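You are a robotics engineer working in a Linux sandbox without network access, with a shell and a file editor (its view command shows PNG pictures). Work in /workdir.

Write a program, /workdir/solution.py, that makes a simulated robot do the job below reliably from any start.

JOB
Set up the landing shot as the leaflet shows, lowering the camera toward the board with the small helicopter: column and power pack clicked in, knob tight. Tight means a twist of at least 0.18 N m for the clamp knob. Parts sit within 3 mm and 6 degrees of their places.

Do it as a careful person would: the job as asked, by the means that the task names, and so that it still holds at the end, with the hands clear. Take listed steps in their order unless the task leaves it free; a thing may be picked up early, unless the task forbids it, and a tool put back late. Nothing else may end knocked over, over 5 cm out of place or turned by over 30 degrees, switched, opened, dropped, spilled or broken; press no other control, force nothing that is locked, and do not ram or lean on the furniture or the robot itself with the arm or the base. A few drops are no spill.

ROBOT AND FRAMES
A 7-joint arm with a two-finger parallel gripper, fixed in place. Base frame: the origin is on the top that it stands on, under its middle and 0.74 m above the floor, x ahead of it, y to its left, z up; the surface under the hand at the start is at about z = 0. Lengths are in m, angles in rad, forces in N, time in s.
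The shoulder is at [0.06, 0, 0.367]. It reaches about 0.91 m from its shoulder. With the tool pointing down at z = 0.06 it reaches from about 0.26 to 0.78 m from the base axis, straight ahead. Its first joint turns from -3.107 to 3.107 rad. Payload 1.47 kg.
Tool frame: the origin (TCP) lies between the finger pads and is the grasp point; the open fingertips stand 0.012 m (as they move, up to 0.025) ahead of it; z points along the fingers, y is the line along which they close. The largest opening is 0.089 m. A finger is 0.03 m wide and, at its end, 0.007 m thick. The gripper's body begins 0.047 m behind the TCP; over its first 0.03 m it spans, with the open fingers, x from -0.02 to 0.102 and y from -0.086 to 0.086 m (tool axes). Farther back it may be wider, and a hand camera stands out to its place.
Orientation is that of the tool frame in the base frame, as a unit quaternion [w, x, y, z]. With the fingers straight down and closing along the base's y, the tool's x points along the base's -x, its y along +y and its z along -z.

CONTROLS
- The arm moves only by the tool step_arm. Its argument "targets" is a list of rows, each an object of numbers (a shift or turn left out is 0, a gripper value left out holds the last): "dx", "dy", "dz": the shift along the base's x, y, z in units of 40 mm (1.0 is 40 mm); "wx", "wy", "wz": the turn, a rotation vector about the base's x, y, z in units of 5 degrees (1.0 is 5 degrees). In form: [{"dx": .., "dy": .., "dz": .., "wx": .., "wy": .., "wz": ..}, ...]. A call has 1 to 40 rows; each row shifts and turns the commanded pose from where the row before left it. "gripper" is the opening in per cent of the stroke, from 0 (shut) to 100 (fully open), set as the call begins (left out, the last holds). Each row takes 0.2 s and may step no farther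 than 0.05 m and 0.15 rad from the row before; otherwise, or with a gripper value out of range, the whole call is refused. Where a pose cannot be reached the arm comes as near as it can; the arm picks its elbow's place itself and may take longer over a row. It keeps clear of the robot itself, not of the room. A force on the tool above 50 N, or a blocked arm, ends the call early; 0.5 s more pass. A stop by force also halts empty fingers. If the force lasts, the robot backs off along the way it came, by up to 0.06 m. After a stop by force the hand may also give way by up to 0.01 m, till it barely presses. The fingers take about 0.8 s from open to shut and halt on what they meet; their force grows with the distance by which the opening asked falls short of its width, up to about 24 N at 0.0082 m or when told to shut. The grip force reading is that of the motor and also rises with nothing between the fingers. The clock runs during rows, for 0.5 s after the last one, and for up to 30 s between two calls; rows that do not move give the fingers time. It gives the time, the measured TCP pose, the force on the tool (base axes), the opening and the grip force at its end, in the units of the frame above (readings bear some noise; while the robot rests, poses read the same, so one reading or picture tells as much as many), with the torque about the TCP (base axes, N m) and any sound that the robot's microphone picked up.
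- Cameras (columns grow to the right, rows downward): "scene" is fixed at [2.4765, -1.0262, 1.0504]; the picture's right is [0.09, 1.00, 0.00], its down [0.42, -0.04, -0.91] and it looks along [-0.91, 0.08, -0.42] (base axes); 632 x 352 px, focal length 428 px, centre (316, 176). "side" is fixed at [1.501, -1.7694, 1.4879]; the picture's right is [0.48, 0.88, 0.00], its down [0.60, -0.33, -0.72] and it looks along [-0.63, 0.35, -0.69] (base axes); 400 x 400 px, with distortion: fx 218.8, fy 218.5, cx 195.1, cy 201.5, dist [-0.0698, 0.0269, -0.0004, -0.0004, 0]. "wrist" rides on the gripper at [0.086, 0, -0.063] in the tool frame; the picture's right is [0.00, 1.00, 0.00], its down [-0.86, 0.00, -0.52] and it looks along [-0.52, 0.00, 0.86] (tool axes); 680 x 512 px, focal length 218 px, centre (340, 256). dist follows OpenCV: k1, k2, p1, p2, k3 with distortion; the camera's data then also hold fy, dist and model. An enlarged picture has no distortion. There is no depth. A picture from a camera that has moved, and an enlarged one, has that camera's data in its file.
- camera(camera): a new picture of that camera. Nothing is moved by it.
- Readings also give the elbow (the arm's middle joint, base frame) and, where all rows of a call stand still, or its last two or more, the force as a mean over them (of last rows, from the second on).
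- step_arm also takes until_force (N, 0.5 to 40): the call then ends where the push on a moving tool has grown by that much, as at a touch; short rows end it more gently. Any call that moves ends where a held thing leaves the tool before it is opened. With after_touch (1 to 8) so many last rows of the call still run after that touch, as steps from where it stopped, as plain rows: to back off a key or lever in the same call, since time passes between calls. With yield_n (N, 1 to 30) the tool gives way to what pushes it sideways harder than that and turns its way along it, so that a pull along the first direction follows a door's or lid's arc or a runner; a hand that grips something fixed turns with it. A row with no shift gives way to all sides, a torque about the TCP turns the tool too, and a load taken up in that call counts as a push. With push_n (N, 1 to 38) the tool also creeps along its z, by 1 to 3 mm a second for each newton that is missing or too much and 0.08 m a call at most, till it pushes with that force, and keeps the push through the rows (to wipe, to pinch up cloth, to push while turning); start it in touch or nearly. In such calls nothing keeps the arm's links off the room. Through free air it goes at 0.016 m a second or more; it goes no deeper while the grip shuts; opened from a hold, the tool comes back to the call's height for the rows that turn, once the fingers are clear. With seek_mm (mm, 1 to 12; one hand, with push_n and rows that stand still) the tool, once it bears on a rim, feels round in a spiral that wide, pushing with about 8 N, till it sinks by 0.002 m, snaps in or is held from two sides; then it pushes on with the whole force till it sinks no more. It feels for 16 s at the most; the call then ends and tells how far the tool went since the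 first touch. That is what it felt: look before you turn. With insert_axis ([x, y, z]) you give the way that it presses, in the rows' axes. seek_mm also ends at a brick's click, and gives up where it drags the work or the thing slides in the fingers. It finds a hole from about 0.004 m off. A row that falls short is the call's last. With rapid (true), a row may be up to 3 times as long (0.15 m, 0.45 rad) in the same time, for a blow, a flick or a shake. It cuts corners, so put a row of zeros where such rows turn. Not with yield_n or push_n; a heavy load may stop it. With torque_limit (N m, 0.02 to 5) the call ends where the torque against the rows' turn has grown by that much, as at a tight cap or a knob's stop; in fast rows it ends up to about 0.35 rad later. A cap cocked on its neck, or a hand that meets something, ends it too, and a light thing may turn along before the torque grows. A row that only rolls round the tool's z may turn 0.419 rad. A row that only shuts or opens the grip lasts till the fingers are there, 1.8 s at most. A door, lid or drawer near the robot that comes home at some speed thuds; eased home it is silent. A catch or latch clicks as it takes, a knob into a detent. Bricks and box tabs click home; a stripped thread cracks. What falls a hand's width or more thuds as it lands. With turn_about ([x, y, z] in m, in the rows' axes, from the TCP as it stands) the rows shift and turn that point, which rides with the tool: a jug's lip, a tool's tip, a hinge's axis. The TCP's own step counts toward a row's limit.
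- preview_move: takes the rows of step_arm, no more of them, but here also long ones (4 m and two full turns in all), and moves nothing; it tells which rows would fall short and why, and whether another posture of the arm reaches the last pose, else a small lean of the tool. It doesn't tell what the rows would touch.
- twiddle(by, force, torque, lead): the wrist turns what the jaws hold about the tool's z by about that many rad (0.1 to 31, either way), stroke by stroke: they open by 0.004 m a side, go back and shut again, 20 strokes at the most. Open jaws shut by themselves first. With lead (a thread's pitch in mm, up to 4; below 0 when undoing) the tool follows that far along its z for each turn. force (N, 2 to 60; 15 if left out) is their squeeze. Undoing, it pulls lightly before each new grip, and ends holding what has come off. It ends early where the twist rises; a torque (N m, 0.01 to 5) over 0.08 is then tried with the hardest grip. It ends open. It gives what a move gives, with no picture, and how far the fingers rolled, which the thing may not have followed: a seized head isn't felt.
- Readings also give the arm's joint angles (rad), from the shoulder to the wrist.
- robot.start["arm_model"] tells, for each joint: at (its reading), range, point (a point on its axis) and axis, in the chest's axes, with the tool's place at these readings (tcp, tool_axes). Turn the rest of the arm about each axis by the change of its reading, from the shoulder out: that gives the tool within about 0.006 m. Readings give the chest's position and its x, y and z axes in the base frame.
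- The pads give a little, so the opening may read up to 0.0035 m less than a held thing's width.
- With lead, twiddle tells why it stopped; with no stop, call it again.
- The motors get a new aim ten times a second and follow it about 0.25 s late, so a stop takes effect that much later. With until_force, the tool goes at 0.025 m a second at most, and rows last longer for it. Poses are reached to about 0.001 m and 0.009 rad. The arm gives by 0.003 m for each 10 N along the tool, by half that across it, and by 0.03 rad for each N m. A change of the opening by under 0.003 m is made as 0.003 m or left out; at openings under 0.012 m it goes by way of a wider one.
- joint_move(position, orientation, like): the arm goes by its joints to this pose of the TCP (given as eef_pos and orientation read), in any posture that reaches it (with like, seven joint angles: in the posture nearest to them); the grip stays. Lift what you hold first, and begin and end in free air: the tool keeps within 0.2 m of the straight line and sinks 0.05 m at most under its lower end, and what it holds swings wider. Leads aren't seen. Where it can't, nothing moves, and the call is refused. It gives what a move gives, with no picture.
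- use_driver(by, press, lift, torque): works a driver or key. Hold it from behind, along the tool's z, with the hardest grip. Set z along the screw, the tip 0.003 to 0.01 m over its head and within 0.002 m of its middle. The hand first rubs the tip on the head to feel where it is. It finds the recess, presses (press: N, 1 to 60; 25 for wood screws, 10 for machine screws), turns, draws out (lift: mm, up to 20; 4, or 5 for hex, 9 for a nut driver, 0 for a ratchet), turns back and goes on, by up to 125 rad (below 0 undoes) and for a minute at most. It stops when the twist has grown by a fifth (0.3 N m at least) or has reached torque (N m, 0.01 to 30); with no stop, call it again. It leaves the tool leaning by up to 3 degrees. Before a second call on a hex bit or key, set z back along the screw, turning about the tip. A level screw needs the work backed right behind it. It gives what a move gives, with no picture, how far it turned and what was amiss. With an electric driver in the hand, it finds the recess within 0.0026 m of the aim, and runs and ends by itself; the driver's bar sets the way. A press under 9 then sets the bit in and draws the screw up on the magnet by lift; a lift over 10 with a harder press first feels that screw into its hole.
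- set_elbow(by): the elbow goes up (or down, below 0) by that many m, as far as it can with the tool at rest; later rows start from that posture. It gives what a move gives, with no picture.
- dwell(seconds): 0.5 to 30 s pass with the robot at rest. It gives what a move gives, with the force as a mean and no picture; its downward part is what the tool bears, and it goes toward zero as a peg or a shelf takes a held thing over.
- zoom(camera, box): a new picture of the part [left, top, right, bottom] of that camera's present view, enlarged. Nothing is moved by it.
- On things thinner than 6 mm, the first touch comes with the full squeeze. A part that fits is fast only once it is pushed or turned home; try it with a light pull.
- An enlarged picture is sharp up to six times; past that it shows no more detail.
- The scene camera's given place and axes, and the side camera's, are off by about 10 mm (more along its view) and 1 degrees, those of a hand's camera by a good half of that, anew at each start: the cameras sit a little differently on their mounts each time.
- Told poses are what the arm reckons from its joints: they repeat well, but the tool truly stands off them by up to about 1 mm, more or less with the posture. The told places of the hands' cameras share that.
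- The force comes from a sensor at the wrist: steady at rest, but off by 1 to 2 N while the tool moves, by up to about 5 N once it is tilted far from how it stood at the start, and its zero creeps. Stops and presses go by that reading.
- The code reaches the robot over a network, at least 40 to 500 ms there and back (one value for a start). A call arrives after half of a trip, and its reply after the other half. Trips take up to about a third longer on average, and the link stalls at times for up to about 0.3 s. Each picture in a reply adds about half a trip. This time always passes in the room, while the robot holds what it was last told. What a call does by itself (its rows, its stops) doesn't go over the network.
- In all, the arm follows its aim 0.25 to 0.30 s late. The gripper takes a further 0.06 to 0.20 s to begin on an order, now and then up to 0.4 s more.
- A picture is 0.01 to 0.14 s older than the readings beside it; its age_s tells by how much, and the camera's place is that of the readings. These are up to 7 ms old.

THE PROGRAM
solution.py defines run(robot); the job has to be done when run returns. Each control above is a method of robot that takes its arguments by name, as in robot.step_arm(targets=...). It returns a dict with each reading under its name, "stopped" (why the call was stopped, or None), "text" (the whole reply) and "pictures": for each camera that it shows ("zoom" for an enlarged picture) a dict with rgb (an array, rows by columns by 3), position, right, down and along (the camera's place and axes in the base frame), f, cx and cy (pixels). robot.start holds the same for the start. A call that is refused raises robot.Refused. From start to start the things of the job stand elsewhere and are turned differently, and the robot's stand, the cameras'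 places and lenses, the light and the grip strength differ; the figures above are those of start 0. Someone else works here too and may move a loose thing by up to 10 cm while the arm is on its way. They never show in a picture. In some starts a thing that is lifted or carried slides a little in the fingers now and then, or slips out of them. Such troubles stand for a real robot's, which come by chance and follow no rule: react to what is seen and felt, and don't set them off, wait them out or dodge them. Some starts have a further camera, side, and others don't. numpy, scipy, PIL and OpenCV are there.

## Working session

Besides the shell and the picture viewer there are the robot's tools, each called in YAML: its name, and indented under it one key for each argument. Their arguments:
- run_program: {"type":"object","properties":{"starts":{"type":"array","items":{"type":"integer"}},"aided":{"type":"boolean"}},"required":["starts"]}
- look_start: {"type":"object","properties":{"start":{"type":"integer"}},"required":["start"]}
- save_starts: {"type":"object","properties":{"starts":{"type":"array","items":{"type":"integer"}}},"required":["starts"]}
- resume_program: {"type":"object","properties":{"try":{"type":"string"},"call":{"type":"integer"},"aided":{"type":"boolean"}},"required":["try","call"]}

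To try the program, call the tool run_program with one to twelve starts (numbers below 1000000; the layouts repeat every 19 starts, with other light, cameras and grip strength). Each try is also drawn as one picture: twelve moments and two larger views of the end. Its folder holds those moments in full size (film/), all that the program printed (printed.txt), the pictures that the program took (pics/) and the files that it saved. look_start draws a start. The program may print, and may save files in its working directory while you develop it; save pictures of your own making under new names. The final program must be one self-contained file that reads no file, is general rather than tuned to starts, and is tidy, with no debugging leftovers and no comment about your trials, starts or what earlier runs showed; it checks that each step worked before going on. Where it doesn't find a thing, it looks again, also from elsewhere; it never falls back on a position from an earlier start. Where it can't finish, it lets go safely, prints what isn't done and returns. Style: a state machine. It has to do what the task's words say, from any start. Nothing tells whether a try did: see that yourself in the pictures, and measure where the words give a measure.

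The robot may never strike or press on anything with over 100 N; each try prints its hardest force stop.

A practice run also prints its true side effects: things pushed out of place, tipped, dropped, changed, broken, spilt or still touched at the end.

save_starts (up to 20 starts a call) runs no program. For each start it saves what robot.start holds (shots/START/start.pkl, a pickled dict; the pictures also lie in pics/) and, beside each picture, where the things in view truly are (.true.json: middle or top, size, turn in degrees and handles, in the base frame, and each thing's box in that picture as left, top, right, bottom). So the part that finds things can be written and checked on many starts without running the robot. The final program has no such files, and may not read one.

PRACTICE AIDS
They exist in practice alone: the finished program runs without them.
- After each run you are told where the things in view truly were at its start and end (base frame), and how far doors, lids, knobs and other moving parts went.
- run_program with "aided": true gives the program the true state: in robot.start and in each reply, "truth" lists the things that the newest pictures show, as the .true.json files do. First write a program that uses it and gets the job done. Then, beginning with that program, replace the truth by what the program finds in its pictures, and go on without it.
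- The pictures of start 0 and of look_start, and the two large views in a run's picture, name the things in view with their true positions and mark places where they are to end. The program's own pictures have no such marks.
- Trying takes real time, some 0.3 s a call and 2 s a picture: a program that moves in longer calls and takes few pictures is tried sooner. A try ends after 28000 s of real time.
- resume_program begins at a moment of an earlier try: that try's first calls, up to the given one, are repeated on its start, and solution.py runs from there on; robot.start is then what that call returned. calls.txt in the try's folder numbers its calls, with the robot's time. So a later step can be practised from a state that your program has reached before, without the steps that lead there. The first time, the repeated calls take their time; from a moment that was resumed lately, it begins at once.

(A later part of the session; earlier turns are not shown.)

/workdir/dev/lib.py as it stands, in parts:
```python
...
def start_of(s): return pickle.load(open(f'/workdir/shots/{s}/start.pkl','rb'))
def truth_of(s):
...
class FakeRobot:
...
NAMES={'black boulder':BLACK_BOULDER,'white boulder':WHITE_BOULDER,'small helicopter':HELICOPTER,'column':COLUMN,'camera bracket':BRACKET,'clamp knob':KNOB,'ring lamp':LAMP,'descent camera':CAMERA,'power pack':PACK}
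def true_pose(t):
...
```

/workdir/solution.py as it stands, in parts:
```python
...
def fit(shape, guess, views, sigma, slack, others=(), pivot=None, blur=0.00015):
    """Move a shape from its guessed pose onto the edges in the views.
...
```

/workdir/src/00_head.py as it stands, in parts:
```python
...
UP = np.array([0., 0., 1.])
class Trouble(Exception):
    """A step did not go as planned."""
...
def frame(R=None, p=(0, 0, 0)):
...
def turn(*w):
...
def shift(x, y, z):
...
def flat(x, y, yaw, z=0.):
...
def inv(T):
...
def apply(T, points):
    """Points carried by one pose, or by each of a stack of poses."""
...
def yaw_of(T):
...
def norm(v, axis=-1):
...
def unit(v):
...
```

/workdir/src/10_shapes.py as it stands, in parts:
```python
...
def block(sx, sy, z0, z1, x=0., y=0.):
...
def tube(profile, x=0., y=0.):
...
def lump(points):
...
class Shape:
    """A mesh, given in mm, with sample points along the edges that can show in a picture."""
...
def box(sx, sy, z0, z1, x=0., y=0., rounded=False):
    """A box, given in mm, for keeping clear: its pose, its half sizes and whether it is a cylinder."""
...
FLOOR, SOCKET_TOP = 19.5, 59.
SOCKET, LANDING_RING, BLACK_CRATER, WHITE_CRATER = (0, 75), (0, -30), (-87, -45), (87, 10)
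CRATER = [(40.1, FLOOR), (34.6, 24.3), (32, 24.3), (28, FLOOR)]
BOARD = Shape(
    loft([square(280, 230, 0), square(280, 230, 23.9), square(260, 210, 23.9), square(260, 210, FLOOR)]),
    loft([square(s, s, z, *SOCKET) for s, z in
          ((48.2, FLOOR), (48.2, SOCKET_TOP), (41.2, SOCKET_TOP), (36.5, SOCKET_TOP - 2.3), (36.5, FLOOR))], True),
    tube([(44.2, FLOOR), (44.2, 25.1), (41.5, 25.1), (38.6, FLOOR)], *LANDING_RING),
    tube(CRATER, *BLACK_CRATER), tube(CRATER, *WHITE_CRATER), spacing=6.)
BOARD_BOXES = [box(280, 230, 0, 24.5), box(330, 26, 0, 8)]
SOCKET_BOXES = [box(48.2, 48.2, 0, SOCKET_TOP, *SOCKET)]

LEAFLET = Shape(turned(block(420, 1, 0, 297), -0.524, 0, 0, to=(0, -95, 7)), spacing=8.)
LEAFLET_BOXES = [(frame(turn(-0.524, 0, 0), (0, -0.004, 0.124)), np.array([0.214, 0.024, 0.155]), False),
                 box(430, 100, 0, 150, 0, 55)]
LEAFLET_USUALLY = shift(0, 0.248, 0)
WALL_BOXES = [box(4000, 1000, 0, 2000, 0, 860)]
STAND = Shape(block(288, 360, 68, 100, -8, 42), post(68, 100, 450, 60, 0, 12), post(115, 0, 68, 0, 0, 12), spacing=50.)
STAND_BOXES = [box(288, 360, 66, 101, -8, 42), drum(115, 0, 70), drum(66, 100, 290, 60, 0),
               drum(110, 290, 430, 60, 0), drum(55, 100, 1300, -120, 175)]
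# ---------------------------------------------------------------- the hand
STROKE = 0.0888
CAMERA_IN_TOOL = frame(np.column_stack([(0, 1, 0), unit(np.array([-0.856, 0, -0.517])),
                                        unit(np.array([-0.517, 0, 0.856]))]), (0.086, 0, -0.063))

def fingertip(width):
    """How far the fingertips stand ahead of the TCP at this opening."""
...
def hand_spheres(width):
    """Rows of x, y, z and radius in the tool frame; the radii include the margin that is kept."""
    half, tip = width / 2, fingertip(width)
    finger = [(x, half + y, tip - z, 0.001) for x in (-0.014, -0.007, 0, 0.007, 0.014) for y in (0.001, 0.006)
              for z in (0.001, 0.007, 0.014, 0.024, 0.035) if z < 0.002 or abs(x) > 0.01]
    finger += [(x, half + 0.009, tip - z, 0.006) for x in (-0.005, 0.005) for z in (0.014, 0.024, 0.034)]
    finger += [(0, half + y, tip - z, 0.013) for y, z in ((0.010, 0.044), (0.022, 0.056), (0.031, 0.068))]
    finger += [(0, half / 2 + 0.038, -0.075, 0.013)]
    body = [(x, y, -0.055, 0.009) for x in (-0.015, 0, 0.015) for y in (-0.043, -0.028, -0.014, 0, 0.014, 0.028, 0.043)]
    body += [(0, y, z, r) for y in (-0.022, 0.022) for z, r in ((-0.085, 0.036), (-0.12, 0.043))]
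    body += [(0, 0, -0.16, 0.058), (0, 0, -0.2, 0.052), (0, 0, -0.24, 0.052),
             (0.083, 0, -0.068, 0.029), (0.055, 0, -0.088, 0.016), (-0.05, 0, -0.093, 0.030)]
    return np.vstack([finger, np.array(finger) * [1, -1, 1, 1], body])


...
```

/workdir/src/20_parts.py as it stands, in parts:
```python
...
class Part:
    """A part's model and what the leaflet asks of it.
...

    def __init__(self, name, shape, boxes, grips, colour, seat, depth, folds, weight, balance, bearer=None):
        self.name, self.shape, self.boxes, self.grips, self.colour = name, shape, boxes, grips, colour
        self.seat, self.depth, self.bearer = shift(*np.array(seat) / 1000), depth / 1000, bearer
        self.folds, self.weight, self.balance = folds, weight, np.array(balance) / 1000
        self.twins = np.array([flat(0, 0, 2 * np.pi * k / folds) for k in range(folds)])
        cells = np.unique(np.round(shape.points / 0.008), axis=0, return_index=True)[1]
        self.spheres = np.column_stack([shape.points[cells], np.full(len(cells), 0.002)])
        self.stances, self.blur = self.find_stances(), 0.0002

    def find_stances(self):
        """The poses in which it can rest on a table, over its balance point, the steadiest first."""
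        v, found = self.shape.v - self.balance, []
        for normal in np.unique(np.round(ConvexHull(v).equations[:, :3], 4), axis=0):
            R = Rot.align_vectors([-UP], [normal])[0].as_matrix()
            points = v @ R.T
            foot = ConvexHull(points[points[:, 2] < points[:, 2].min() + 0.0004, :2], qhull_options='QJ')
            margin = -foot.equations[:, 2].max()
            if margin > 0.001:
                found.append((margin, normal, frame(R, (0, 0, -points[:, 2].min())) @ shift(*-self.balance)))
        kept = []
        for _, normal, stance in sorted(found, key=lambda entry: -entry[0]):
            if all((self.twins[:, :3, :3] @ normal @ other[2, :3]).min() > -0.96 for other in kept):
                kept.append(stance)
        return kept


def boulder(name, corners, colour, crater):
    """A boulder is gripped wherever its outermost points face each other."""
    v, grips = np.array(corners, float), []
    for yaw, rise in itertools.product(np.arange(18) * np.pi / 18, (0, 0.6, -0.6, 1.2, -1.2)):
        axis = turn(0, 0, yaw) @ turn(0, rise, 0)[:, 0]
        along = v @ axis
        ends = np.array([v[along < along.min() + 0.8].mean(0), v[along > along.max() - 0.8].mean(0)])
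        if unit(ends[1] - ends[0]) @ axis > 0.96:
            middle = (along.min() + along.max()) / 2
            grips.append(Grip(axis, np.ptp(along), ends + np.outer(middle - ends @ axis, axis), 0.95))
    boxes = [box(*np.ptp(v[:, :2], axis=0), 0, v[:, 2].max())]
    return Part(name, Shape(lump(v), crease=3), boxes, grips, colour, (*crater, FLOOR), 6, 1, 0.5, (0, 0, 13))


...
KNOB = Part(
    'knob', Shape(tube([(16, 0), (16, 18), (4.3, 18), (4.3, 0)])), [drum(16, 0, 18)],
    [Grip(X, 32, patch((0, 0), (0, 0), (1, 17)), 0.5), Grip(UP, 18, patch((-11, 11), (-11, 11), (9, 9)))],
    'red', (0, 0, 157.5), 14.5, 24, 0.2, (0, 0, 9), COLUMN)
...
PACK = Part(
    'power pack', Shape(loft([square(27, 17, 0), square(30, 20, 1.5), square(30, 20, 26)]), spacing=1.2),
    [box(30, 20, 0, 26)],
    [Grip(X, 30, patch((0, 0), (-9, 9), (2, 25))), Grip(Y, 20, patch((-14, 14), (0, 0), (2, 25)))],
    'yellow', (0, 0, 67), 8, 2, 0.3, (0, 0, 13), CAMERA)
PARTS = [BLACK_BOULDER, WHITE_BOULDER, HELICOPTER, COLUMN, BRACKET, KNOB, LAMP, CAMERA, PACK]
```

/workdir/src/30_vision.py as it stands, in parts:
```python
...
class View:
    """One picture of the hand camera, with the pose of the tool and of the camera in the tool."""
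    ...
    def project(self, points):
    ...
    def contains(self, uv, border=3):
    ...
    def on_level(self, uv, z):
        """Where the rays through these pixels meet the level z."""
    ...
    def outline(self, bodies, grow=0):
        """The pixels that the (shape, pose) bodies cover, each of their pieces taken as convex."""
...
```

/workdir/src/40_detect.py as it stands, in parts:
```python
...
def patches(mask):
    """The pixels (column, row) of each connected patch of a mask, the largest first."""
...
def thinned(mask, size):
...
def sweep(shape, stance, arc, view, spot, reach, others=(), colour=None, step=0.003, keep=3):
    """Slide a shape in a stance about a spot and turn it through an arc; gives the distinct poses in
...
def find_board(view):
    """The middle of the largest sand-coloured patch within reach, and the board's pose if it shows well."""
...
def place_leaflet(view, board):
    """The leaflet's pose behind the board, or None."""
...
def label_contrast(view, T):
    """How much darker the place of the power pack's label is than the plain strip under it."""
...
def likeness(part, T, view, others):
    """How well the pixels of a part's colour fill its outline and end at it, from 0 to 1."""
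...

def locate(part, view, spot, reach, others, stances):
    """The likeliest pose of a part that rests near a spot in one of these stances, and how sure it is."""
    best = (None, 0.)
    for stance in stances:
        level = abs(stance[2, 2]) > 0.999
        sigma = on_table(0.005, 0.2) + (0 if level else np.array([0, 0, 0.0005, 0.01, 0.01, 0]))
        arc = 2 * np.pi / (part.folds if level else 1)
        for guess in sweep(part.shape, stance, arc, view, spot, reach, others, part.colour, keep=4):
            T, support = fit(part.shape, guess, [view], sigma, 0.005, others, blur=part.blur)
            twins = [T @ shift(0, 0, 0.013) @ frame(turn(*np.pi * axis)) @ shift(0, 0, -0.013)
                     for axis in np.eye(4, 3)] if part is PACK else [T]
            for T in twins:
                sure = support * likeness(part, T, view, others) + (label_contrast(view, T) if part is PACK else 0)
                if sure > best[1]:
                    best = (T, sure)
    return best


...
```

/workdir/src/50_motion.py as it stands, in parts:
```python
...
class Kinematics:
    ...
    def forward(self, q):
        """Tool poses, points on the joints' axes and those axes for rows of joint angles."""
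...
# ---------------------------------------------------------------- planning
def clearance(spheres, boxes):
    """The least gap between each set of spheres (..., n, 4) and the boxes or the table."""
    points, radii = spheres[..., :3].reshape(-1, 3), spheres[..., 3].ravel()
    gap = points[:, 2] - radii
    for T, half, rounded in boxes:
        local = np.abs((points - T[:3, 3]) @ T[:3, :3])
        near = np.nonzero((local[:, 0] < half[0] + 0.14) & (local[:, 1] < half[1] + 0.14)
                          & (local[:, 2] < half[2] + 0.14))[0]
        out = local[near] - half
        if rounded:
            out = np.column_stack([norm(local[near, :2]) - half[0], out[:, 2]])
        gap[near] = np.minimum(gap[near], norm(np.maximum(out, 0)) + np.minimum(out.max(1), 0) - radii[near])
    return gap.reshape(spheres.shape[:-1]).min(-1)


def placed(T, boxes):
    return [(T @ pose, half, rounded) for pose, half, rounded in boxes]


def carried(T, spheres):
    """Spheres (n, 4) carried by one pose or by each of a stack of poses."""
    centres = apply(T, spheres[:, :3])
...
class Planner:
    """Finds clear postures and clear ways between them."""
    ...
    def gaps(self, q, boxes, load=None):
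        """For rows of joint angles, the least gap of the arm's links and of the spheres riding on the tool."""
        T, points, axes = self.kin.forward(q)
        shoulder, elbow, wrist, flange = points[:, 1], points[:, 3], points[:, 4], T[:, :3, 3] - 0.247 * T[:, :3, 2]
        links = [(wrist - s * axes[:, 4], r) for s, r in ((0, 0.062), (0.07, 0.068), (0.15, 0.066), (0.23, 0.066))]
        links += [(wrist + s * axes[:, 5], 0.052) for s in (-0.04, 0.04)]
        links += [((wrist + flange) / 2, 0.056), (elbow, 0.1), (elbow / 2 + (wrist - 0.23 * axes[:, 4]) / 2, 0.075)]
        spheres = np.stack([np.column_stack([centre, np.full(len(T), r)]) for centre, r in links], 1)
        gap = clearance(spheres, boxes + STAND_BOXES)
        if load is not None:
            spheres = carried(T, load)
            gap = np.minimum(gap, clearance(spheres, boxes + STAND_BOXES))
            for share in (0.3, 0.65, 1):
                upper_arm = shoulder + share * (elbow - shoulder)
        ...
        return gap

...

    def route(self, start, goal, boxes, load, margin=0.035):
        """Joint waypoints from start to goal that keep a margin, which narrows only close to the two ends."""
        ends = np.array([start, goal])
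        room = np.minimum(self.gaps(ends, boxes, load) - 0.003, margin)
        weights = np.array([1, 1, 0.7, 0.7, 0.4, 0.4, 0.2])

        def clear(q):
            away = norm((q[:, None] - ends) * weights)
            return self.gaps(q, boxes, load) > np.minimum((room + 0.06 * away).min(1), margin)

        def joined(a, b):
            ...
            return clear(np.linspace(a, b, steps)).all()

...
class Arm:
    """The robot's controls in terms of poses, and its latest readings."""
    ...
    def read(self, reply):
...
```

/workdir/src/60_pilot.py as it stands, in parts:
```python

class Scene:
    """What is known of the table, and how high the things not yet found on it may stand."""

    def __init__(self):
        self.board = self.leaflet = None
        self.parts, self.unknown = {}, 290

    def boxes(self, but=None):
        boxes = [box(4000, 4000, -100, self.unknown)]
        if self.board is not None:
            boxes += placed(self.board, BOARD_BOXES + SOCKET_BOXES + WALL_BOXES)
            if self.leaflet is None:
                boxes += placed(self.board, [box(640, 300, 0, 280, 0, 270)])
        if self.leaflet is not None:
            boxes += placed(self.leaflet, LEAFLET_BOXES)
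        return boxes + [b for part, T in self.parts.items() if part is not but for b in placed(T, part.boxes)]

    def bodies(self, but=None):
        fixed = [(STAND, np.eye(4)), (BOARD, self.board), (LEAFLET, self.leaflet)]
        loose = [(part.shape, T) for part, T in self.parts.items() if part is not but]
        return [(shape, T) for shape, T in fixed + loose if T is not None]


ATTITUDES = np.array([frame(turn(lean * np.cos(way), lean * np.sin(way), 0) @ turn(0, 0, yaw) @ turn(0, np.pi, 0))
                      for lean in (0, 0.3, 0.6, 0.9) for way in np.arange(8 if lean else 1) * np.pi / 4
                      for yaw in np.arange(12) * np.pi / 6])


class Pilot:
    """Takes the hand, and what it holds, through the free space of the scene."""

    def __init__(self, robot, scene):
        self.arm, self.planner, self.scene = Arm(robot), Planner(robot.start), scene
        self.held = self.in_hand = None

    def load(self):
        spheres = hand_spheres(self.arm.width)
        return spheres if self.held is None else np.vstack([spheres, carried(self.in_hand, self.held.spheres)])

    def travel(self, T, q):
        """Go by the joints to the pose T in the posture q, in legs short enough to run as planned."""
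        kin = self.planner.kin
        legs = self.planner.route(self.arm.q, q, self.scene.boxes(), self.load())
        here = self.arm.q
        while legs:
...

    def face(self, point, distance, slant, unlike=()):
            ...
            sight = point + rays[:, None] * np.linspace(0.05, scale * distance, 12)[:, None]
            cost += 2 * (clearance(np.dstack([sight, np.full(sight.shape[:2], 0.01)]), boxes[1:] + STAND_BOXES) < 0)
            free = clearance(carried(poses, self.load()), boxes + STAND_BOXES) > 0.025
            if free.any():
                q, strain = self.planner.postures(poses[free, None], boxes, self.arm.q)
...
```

View /workdir/pics/m.png

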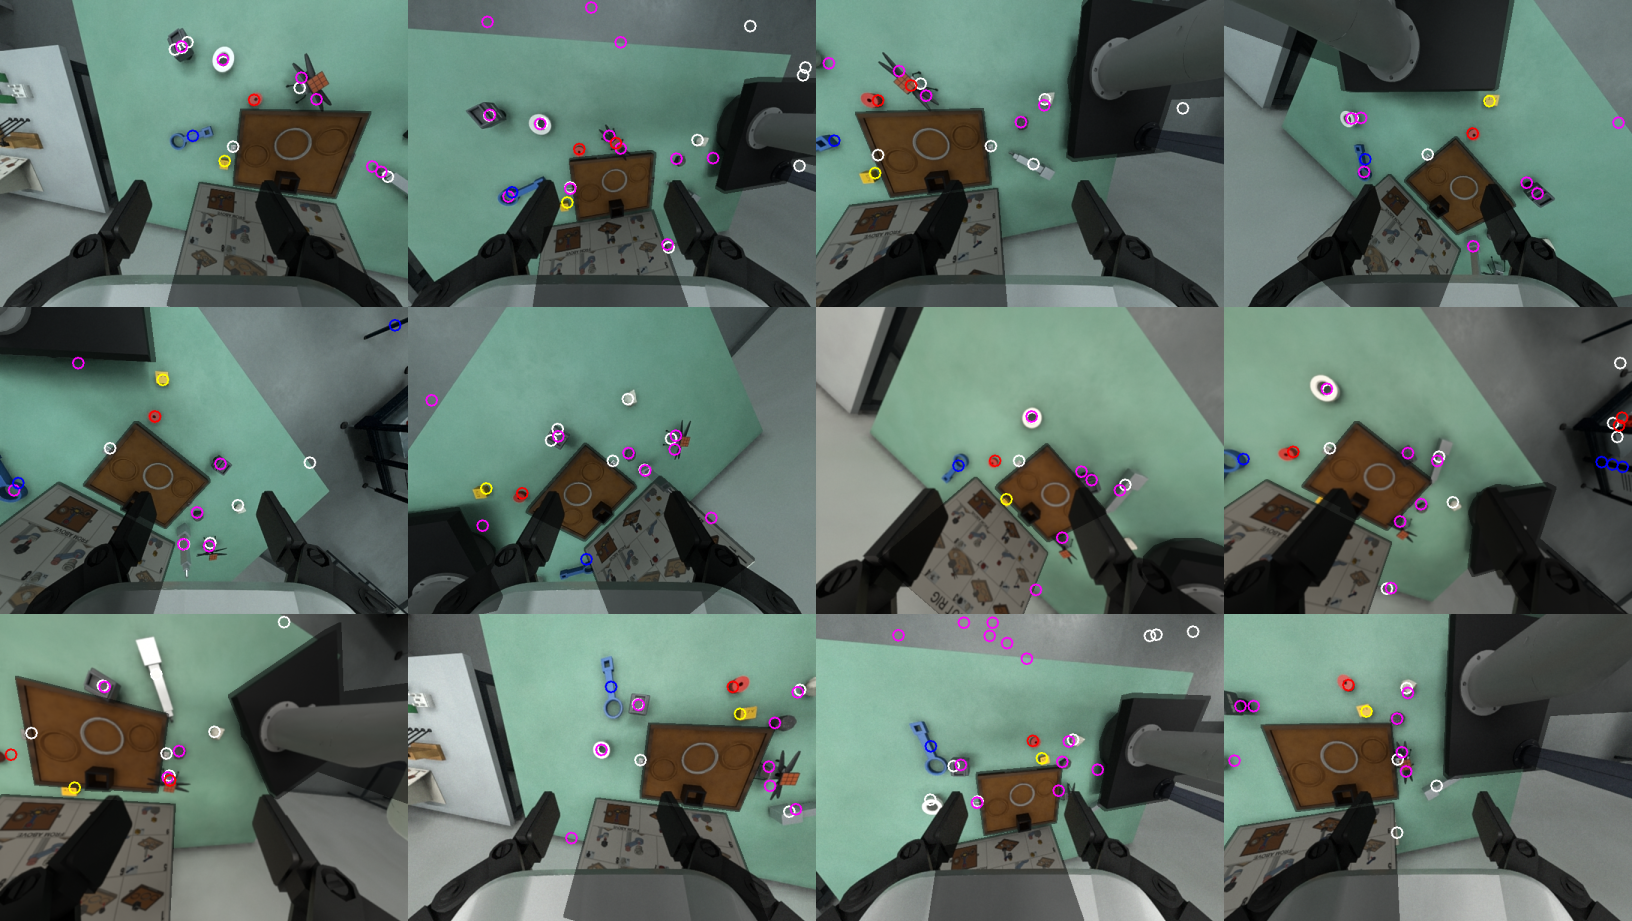

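```bash
cd /workdir && python - <<'E'
s=open('src/10_shapes.py').read()
s=s.replace("    tube(CRATER, *BLACK_CRATER), tube(CRATER, *WHITE_CRATER), spacing=6.)","    tube(CRATER, *BLACK_CRATER), tube(CRATER, *WHITE_CRATER),\n    block(22, 24, 0, 3, -151), block(22, 24, 0, 3, 151), spacing=6.)")
open('src/10_shapes.py','w').write(s)

s=open('src/20_parts.py').read()
s=s.replace('''    def __init__(self, name, shape, boxes, grips, colour, seat, depth, folds, weight, balance, bearer=None):
''','''    def __init__(self, name, shape, boxes, grips, colour, seat, depth, folds, weight, balance, bearer=None, blur=0.2):
''').replace("self.stances, self.blur = self.find_stances(), 0.0002","self.stances, self.blur = self.find_stances(), blur / 1000")
s=s.replace("    return Part(name, Shape(lump(v), crease=3), boxes, grips, colour, (*crater, FLOOR), 6, 1, 0.5, (0, 0, 13))","    return Part(name, Shape(lump(v), crease=3), boxes, grips, colour, (*crater, FLOOR), 6, 1, 0.5, (0, 0, 13), blur=0.35)")
s=s.replace('''over its balance point, the steadiest first."""''','''over its balance point: upright, then the steadiest."""''')
s=s.replace("                found.append((margin, normal,","                found.append((margin + (normal[2] < -0.999), normal,")
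s=s.replace("(0, 0, -points[:, 2].min())) @ shift(*-self.balance)))","(0, 0, -points[:, 2].min()))))").replace("kept.append(stance)","kept.append(stance @ shift(*-self.balance))")
s=s.replace("for _, normal, stance in sorted(found, key=lambda entry: -entry[0]):","for _, normal, stance in sorted(found, key=lambda entry: -entry[0]):")
open('src/20_parts.py','w').write(s)

s=open('src/40_detect.py').read()
a=s.index('def locate');
s=s[:a]+'''def rating(part, T, support, view, others):
    label = max(label_contrast(view, T @ twin) for twin in part.twins) if part is PACK else 0.
    return support * likeness(part, T, view, others) + label


def locate(part, view, spot, reach, others, stances):
    """The likeliest pose of a part that rests near a spot in one of these stances, and its rating."""
    best = (None, 0.)
    for stance in stances:
        level = abs(stance[2, 2]) > 0.999
        sigma = on_table(0.005, 0.2) + (0 if level else np.array([0, 0, 0.0005, 0.01, 0.01, 0]))
        arc = 2 * np.pi / (part.folds if level else 1)
        for guess in sweep(part.shape, stance, arc, view, spot, reach, others, part.colour, keep=4):
            T, support = fit(part.shape, guess, [view], sigma, 0.005, others, blur=part.blur)
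            rated = rating(part, T, support, view, others) + 0.06 * (stance is part.stances[0])
            if rated > best[1]:
                best = (T, rated)
    return best


def strangers(view, bodies, colour):
    """Spots where a patch of this colour lies on the table or the board, and none of the bodies accounts for it."""
    known = view.outline([view.hand], 4) | view.outline([body for body in bodies if body[0] is not BOARD], 2)
    ground = view.colours['table'] | view.colours['sand']
    board = view.outline([body for body in bodies if body[0] is BOARD], 2)
    for pixels in patches(thinned(view.colours[colour] & ~known & ~(board & (colour in ('pale', 'dark'))), 3)):
        spots = view.on_level(pixels, 0.02)
        (left, top), (right, bottom) = np.maximum(pixels.min(0) - 14, 0), pixels.max(0) + 14
        if (0.018 < norm(np.ptp(spots, axis=0)) < 0.3 and norm(spots.mean(0)) < 1.05
                and ground[top:bottom, left:right].mean() > 0.25):
            yield spots.mean(0) * [1, 1, 0]
'''
open('src/40_detect.py','w').write(s)

s=open('src/50_motion.py').read()
a=s.index('def clearance');b=s.index('def placed')
s=s[:a]+'''def clearance(spheres, boxes):
    """The least gap between each set of spheres (..., n, 4) and the boxes, up to 0.05."""
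    points, radii = spheres[..., :3].reshape(-1, 3), spheres[..., 3].ravel()
    gap = np.full(len(points), 0.05)
    for T, half, rounded in boxes:
        span = np.abs(T[:3, :3]) @ half + 0.05
        near = np.nonzero(np.abs(points[:, 0] - T[0, 3]) - radii < span[0])[0]
        near = near[(np.abs(points[near, 1:] - T[1:3, 3]) - radii[near, None] < span[1:]).all(1)]
        if len(near):
            local = np.abs((points[near] - T[:3, 3]) @ T[:3, :3])
            out = np.column_stack([norm(local[:, :2]) - half[0], local[:, 2] - half[2]]) if rounded else local - half
            gap[near] = np.minimum(gap[near], norm(np.maximum(out, 0)) + np.minimum(out.max(1), 0) - radii[near])
    return gap.reshape(spheres.shape[:-1]).min(-1)


def lowest(T, spheres):
    """The height of the lowest point of spheres that ride on one pose or on each of a stack of poses."""
    return (T[..., 2, :3] @ spheres[:, :3].T - spheres[:, 3]).min(-1) + T[..., 2, 3]


'''+s[b:]
s=s.replace('''        gap = clearance(spheres, boxes + STAND_BOXES)
        if load is not None:
            spheres = carried(T, load)
            gap = np.minimum(gap, clearance(spheres, boxes + STAND_BOXES))
''','''        gap = np.minimum(clearance(spheres, boxes), (spheres[..., 2] - spheres[..., 3]).min(1))
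        if load is not None:
            spheres = carried(T, load)
            gap = np.minimum(gap, clearance(spheres, boxes))
''')
s=s.replace('''    def route(self, start, goal, boxes, load, margin=0.035):
        """Joint waypoints from start to goal that keep a margin, which narrows only close to the two ends."""''','''    def route(self, start, goal, boxes, load, floor, margin=0.035):
        """Joint waypoints from start to goal that keep the load above a floor, and everything clear by a
        margin that narrows only close to the two ends."""''')
s=s.replace('''        weights = np.array([1, 1, 0.7, 0.7, 0.4, 0.4, 0.2])
''','''        floor = min(floor, lowest(self.kin.forward(ends)[0], load).min()) - 0.01
        weights = np.array([1, 1, 0.7, 0.7, 0.4, 0.4, 0.2])
''')
s=s.replace('''            return self.gaps(q, boxes, load) > np.minimum((room + 0.06 * away).min(1), margin)
''','''            return ((self.gaps(q, boxes, load) > np.minimum((room + 0.06 * away).min(1), margin))
                    & (lowest(self.kin.forward(q)[0], load) > floor))
''')
open('src/50_motion.py','w').write(s)

s=open('src/60_pilot.py').read()
a=s.index('class Scene');b=s.index('ATTITUDES =')
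s=s[:a]+'''class Scene:
    """What is known of the table, and the floor above which the hand is safe from what is not known."""

    def __init__(self):
        self.board = self.leaflet = None
        self.parts, self.floor = {}, 0.29
        self.spots = np.array([(x, y, 0.) for x in np.arange(-0.8, 0.8, 0.025) for y in np.arange(-0.8, 0.8, 0.025)])
        self.is_table = np.zeros(len(self.spots), bool)

    def boxes(self, but=None):
        boxes = list(STAND_BOXES)
        if self.board is not None:
            boxes += placed(self.board, BOARD_BOXES + WALL_BOXES)
            if self.leaflet is None:
                boxes += placed(self.board, [box(640, 300, 0, 280, 0, 270)])
        if self.leaflet is not None:
            boxes += placed(self.leaflet, LEAFLET_BOXES)
        return boxes + [b for part, T in self.parts.items() if part is not but for b in placed(T, part.boxes)]

    def bodies(self, but=None):
        fixed = [(STAND, np.eye(4)), (BOARD, self.board), (LEAFLET, self.leaflet)]
        loose = [(part.shape, T) for part, T in self.parts.items() if part is not but]
        return [(shape, T) for shape, T in fixed + loose if T is not None]

    def map_table(self, view):
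        uv = view.project(self.spots)
        seen = view.contains(uv)
        self.is_table[seen] |= view.colours['table'][tuple(uv[seen].astype(int).T[::-1])]

    def free_spots(self, part, near):
        """Roomy places on the table for a part, within easy reach and not far from near, the best first."""
        outside = self.spots[~self.is_table]
        spots = np.array([spot for spot in self.spots[self.is_table & (np.abs(norm(self.spots) - 0.48) < 0.17)]
                          if norm(outside - spot).min() > 0.045]).reshape(-1, 3)
        ball = np.column_stack([spots + (0, 0, 0.02), np.full(len(spots), part.shape.radius + 0.03)])
        cost = -40 * clearance(ball[:, None], self.boxes(part)) + 4 * np.abs(norm(spots) - 0.48) + norm(spots - near)
        best = []
        for spot in spots[np.argsort(cost)]:
            if all(norm(spot - other) > 0.09 for other in best):
                best.append(spot)
        return best[:4]


'''+s[b:]
s=s.replace("self.scene.boxes(), self.load())\n","self.scene.boxes(), self.load(), self.scene.floor)\n")
s=s.replace("boxes[1:] + STAND_BOXES) < 0)","boxes) < 0)")
s=s.replace('''            free = clearance(carried(poses, self.load()), boxes + STAND_BOXES) > 0.025
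''','''            free = (clearance(carried(poses, self.load()), boxes) > 0.025) & (lowest(poses, self.load()) > self.scene.floor)
''')
open('src/60_pilot.py','w').write(s)
s=open('src/10_shapes.py').read()
s=s.replace('''BOARD_BOXES = [box(280, 230, 0, 24.5), box(330, 26, 0, 8)]
SOCKET_BOXES = [box(48.2, 48.2, 0, SOCKET_TOP, *SOCKET)]''','''BOARD_BOXES = [box(280, 230, 0, 24.5), box(326, 24, 0, 7), box(48.2, 48.2, 0, SOCKET_TOP, *SOCKET)]''')
open('src/10_shapes.py','w').write(s)
E
cat > src/55_grasp.py <<'E'


# ------------------------------------------------------------------ grasps
BACK_OFF = shift(0, 0, -0.055)
CARRY_HEIGHT = 0.085
LEAST_SLACK = 0.008


def over(tools, spheres, rise=0.):
    """The tool poses lifted by rise, and further till what rides on them is at carrying height."""
    lifted = np.array(tools)
    lifted[..., 2, 3] += np.maximum(rise, CARRY_HEIGHT - lowest(lifted, spheres))
    return lifted


def hand_gaps(tools, width, slack, boxes):
    """How clear of the boxes the hand stays as it slides in to these poses with some slack, and shuts."""
    gap = clearance(carried(tools, hand_spheres(width)), boxes)
    for back in (0, 0.012, 0.03, 0.055):
        live = gap > 0
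        spheres = carried(tools[live] @ shift(0, 0, -back), hand_spheres(min(width + slack, STROKE)))
        gap[live] = np.minimum(gap[live], clearance(spheres, boxes))
    return gap


class Grasps:
    """The ways to hold one part, as tool poses in its frame. A family shares a grip and an attitude."""

    def __init__(self, part, planner):
        self.part, self.planner, self.shunned = part, planner, []
        families = [family for grip in part.grips for family in self.families(grip) if len(family[0])]
        self.poses, self.widths, self.cost, self.depth, self.aside = map(np.concatenate, zip(*families))
        self.family = np.repeat(np.arange(len(families)), [len(family[0]) for family in families])
        if part is KNOB:
            self.aside[(self.poses[:, 2, 2] > -0.999) | (norm(self.poses[:, :2, 3]) > 1e-4)] = np.inf

    def families(self, grip):
        part, centre, tip = self.part, grip.points.mean(0), fingertip(grip.width)
        down = -UP if abs(grip.axis[2]) < 0.99 else np.array([1., 0, 0])
        z = unit(down - (down @ grip.axis) * grip.axis)
        upright = np.column_stack([np.cross(grip.axis, z), grip.axis, z])
        ends = np.array(list(itertools.product(np.arange(-12, 13) * 0.005, [0], np.arange(-24, 33) * 0.002)))
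        for lean, flip in itertools.product(np.arange(24) * np.pi / 12, (0, np.pi) if part.folds == 1 else (0,)):
            R = upright @ turn(0, lean, 0) @ turn(0, 0, flip)
            spots = (grip.points[::1 + len(grip.points) // 80] - centre) @ R
            behind = ends[:, None, 2] - spots[:, 2]
            inside = np.minimum(0.015 - np.abs(spots[:, 0] - ends[:, None, 0]), np.minimum(behind, 0.03 - behind))
            held = np.clip(inside / 0.003, 0, 1)
            good = np.nonzero(held.sum(1) >= grip.share * held.sum(1).max())[0]
            contact = held[good] @ spots / held[good].sum(1, keepdims=True)
            lever = norm((contact - (part.balance - centre) @ R)[:, ::2])
            cost = (0.8 * (1 - held[good].sum(1) / held.sum(1).max()) + part.weight * lever / 0.06
                    + 20 * np.abs(contact[:, 0] - ends[good, 0]) + 10 * np.abs(ends[good, 2] - contact[:, 2] - 0.012))
            poses = np.tile(frame(R), (len(good), 1, 1))
            poses[:, :3, 3] = centre + (ends[good] - (0, 0, tip)) @ R.T
            order = np.argsort(cost)
            order = order[np.unique(np.linspace(0, 1, 50) ** 1.5 * (len(order) - 1) // 1).astype(int)]
            order = order[clearance(carried(poses[order], hand_spheres(grip.width)[PAD_SPHERES:]), part.boxes) > 0.002]
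            yield (poses[order], np.full(len(order), grip.width), cost[order], ends[good[order], 2],
                   25 * norm((centre + contact[order] @ R.T)[:, :2]) * (part.bearer is not None))

    def over_table(self, poses):
        """Tool poses (grasp, pose) for the part at these poses, and their costs with only the table in the way."""
        tools = poses @ self.poses[:, None]
        lean = np.arccos(np.clip(-tools[..., 2, 2], -1, 1))
        cost = np.where(lean < 1.62, 0.7 * lean ** 2 + 2 * np.abs(tools[..., 2, 1]), np.inf)
        for width in np.unique(self.widths):
            rows = self.widths == width
            height = np.minimum(*(lowest(tools[rows], hand_spheres(width + slack)) for slack in (0, 0.02)))
            cost[rows] += np.where(height > 0.0012, np.maximum(0, 0.5 - height / 0.006), np.inf)
        return tools, cost

    def rate(self, poses, boxes, rise, wanted=True):
        """The cost of each wanted grasp (rows) with the part at each pose (columns); infinite where the hand
        or the arm can't slide in, shut and lift the part by rise."""
        tools, cost = self.over_table(poses)
        cost[~np.broadcast_to(wanted, len(cost))] = np.inf
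        for width in np.unique(self.widths):
            i, j = np.nonzero(np.isfinite(cost) & (self.widths == width)[:, None])
            gap = hand_gaps(tools[i, j], width, LEAST_SLACK, boxes)
            cost[i, j] += np.where(gap > 0.0015, 1.5 * np.maximum(0, 1 - gap / 0.009) ** 2, np.inf)
        i, j = np.nonzero(np.isfinite(cost))
        if len(i):
            group = np.unique(self.family[i] * len(poses) + j, return_inverse=True)[1]
            order = np.lexsort((self.depth[i], group))
            first = np.searchsorted(group[order], np.arange(group.max() + 1))
            shallow, deep = order[first], order[np.r_[first[1:], len(order)] - 1]
            strain = self.postures(tools[i[deep], j[deep]], boxes, rise)[1][group]
            shallow = shallow[np.isinf(strain[shallow])]
            if len(shallow):
                strain[shallow] = self.postures(tools[i[shallow], j[shallow]], boxes, rise)[1]
            cost[i, j] += strain
            for T in self.shunned:
                like = (np.abs(tools[i, j, :3, :3] - T[:3, :3]).max((1, 2)) < 0.3)
                cost[i, j] += 1.5 * (like & (norm(tools[i, j, :3, 3] - T[:3, 3]) < 0.06))
        return cost

    def postures(self, tools, boxes, rise):
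        backed, hand = tools @ BACK_OFF, hand_spheres(0.05)
        return self.planner.postures(np.stack([over(backed, hand), backed, tools, over(tools, hand, rise)], 1), boxes)

    def plan(self, here, home, boxes, spots, regrasp=1.6):
        """The best grasp of the part lying at here, as its index and the part's twin that it is for, and the
        poses on the table at which to set the part down, if it can't well be taken straight home."""
        part = self.part
        pick = self.rate(here @ part.twins, boxes, 0.06)
        finish = self.rate(home @ part.twins, boxes, part.depth + 0.03).min(1) + self.aside
        stances = [self.over_table(stance @ part.twins)[1] for stance in part.stances]
        on_table = np.array([cost.min(1) for cost in stances]).T
        unsteady = np.array([0. if stance is part.stances[0] else 0.8 for stance in part.stances])
        onward = np.full(len(stances), np.inf)
        for _ in range(3):
            by_table = regrasp + on_table + unsteady + onward
            after = self.cost + np.minimum(finish, by_table.min(1))
            onward = (on_table + after[:, None]).min(0)
        total = pick.min(1) + after
        for _ in range(6):
            best = np.argmin(total)
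            if np.isinf(total[best]):
                break
            twin = part.twins[pick[best].argmin()]
            if finish[best] <= by_table[best].min():
                return best, twin, None
            k = by_table[best].argmin()
            useful = on_table[:, k] + after < onward[k] + 0.7
            stage = self.stage(best, part.stances[k], stances[k].argmin(1), useful, after, boxes, spots)
            if stage is not None:
                return best, twin, stage
            total[self.family == self.family[best]] = np.inf
        raise Trouble(f'no way to grasp the {part.name}')

    def stage(self, grasp, stance, twin_for, useful, after, boxes, spots):
        """The pose in a stance at which the part is best set down with one grasp and taken with a useful other."""
        twins, best = self.part.twins, (np.inf, None)
        for rank, spot in enumerate(spots):
            poses = np.array([flat(*spot[:2], yaw) @ stance for yaw in np.arange(12) * np.pi / 6])
            down = self.rate(poses @ twins[twin_for[grasp]], boxes, 0.06, np.arange(len(after)) == grasp)[grasp]
            up = np.min([(self.rate(poses @ twins[k], boxes, 0.06, useful & (twin_for == k)) + after[:, None]).min(0)
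                         for k in np.unique(twin_for[useful])], axis=0)
            body = clearance(carried(poses, self.part.spheres), boxes)
            cost = np.where(body > 0.012, down + up + 0.2 * rank - 10 * body, np.inf)
            if cost.min() < best[0]:
                best = (cost.min(), poses[cost.argmin()] @ twins[twin_for[grasp]])
        return best[1]
E
python - <<'E'
s=open('/workdir/src/10_shapes.py').read()
s=s.replace('''    return np.vstack([finger, np.array(finger) * [1, -1, 1, 1], body])
''','''    return np.vstack([np.repeat(finger, 2, axis=0) * np.tile([[1, 1, 1, 1], [1, -1, 1, 1]], (len(finger), 1)), body])
''')
s=s.replace("STROKE = 0.0888\n","STROKE = 0.0888\nPAD_SPHERES = 64\n")
s=s.replace('''"""Rows of x, y, z and radius in the tool frame; the radii include the margin that is kept."""''','''"""The hand as rows of x, y, z and radius in the tool frame, those of the pads first."""''')
open('/workdir/src/10_shapes.py','w').write(s)
E
cat > dev/layouts.py <<'E'
# offline copy of every layout (truth + board + leaflet) for planner tests
exec(open('/workdir/dev/lib.py').read())
EX={1:{'clamp knob':None},9:{'clamp knob':[.217,-.063,.009]},5:{'white boulder':([.157,-.139,.015],-7)},13:{'black boulder':([.161,.252,.015],38)},16:{'power pack':([.155,.231,.01],-92)}}
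out={}
for s in range(19):
    st=start_of(s); a=Arm(FakeRobot(st)); v=View(st['pictures']['wrist'],a.pose,a.mount,a.width)
    b=find_board(v)[1]; b=flat(*b[:2,3],yaw_of(b)); TR=truth_of(s)
    for k in (19,38,57):
        if os.path.exists(f'/workdir/shots/{s+k}'): TR.update(truth_of(s+k))
    for n,e in EX.get(s,{}).items():
        if e is None or n in TR: continue
        c,y=e if len(e)==2 else (e,0)
        TR[n]=dict(name=n,centre=c,yaw=y,tilt=90 if 'pack' in n else 0)
    L=flat(*TR['camera rig leaflet']['centre'][:2],np.radians(TR['camera rig leaflet']['yaw'])) if 'camera rig leaflet' in TR else place_leaflet(v,b)
    if L is None: L=b@LEAFLET_USUALLY; print('no leaflet',s)
    out[s]=dict(board=b,leaflet=L,parts={n:true_pose(t) for n,t in TR.items() if n in NAMES})
    if len(out[s]['parts'])<9: print(s,set(NAMES)-set(TR))
pickle.dump(out,open('/workdir/dev/layouts.pkl','wb'))
E
python dev/layouts.py
cat > dev/t5.py <<'E'
exec(open('/workdir/dev/lib.py').read())
LAY=pickle.load(open('/workdir/dev/layouts.pkl','rb'))
pl=Planner(start_of(0)); t=time.time(); GR={p:Grasps(p,pl) for p in PARTS}; print(round(time.time()-t,1),[len(g.cost) for g in GR.values()])
def home(p,b): return (b if p.bearer is None else home(p.bearer,b))@p.seat
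for s in [int(a) for a in sys.argv[1:]] or range(19):
    sc=Scene(); sc.board=LAY[s]['board']; sc.leaflet=LAY[s]['leaflet']; sc.parts={NAMES[n]:T for n,T in LAY[s]['parts'].items()}
    loc=apply(inv(sc.board),sc.spots); sc.is_table=(loc[:,1]>-.42)&(loc[:,1]<.33)&(np.abs(loc[:,0])<.55)
    out='%2d'%s; t=time.time()
    for p in PARTS:
        if p in sc.parts:
            out+=' '+p.name[:3]
            for k in range(4):
                here=sc.parts[p]
                try: i,tw,stage=GR[p].plan(here,home(p,sc.board),sc.boxes(p),sc.free_spots(p,here[:3,3]))
                except Trouble: out+=' FAIL'; break
                G=GR[p].poses[i]; lean=lambda T:round(np.degrees(np.arccos(np.clip(-T[2,2],-1,1))))
                out+=' %d>%d'%(lean(here@tw@G),lean((home(p,sc.board) if stage is None else stage)@G))
                if stage is None: break
                sc.parts[p]=stage; out+='*'
            out+='|'
        sc.parts[p]=home(p,sc.board)
    print(out,round(time.time()-t),flush=True)
E
timeout 550 python dev/t5.py 0 10 18
```

```text
12 {'power pack', 'clamp knob'}
2.5 [49403, 44931, 307, 359, 3466, 1736, 1640, 917, 1580]
 0 bla 15>15| whi 30>30* 0>0| hel 0>0| col 49>45| bra 15>15| kno 0>0| lam FAIL| cam 30>30| pow 0>90| 25
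10 bla 15>15| whi 15>15| hel 15>15| col 34>60| bra 0>0| kno 0>0| lam FAIL| cam 45>45| pow 0>90| 14
18 bla 30>30| whi 30>30* 0>0| hel 30>30| col 19>75| bra 0>0| kno 0>0* 0>0| lam FAIL| cam 30>30| pow 0>0* 0>90| 28
```

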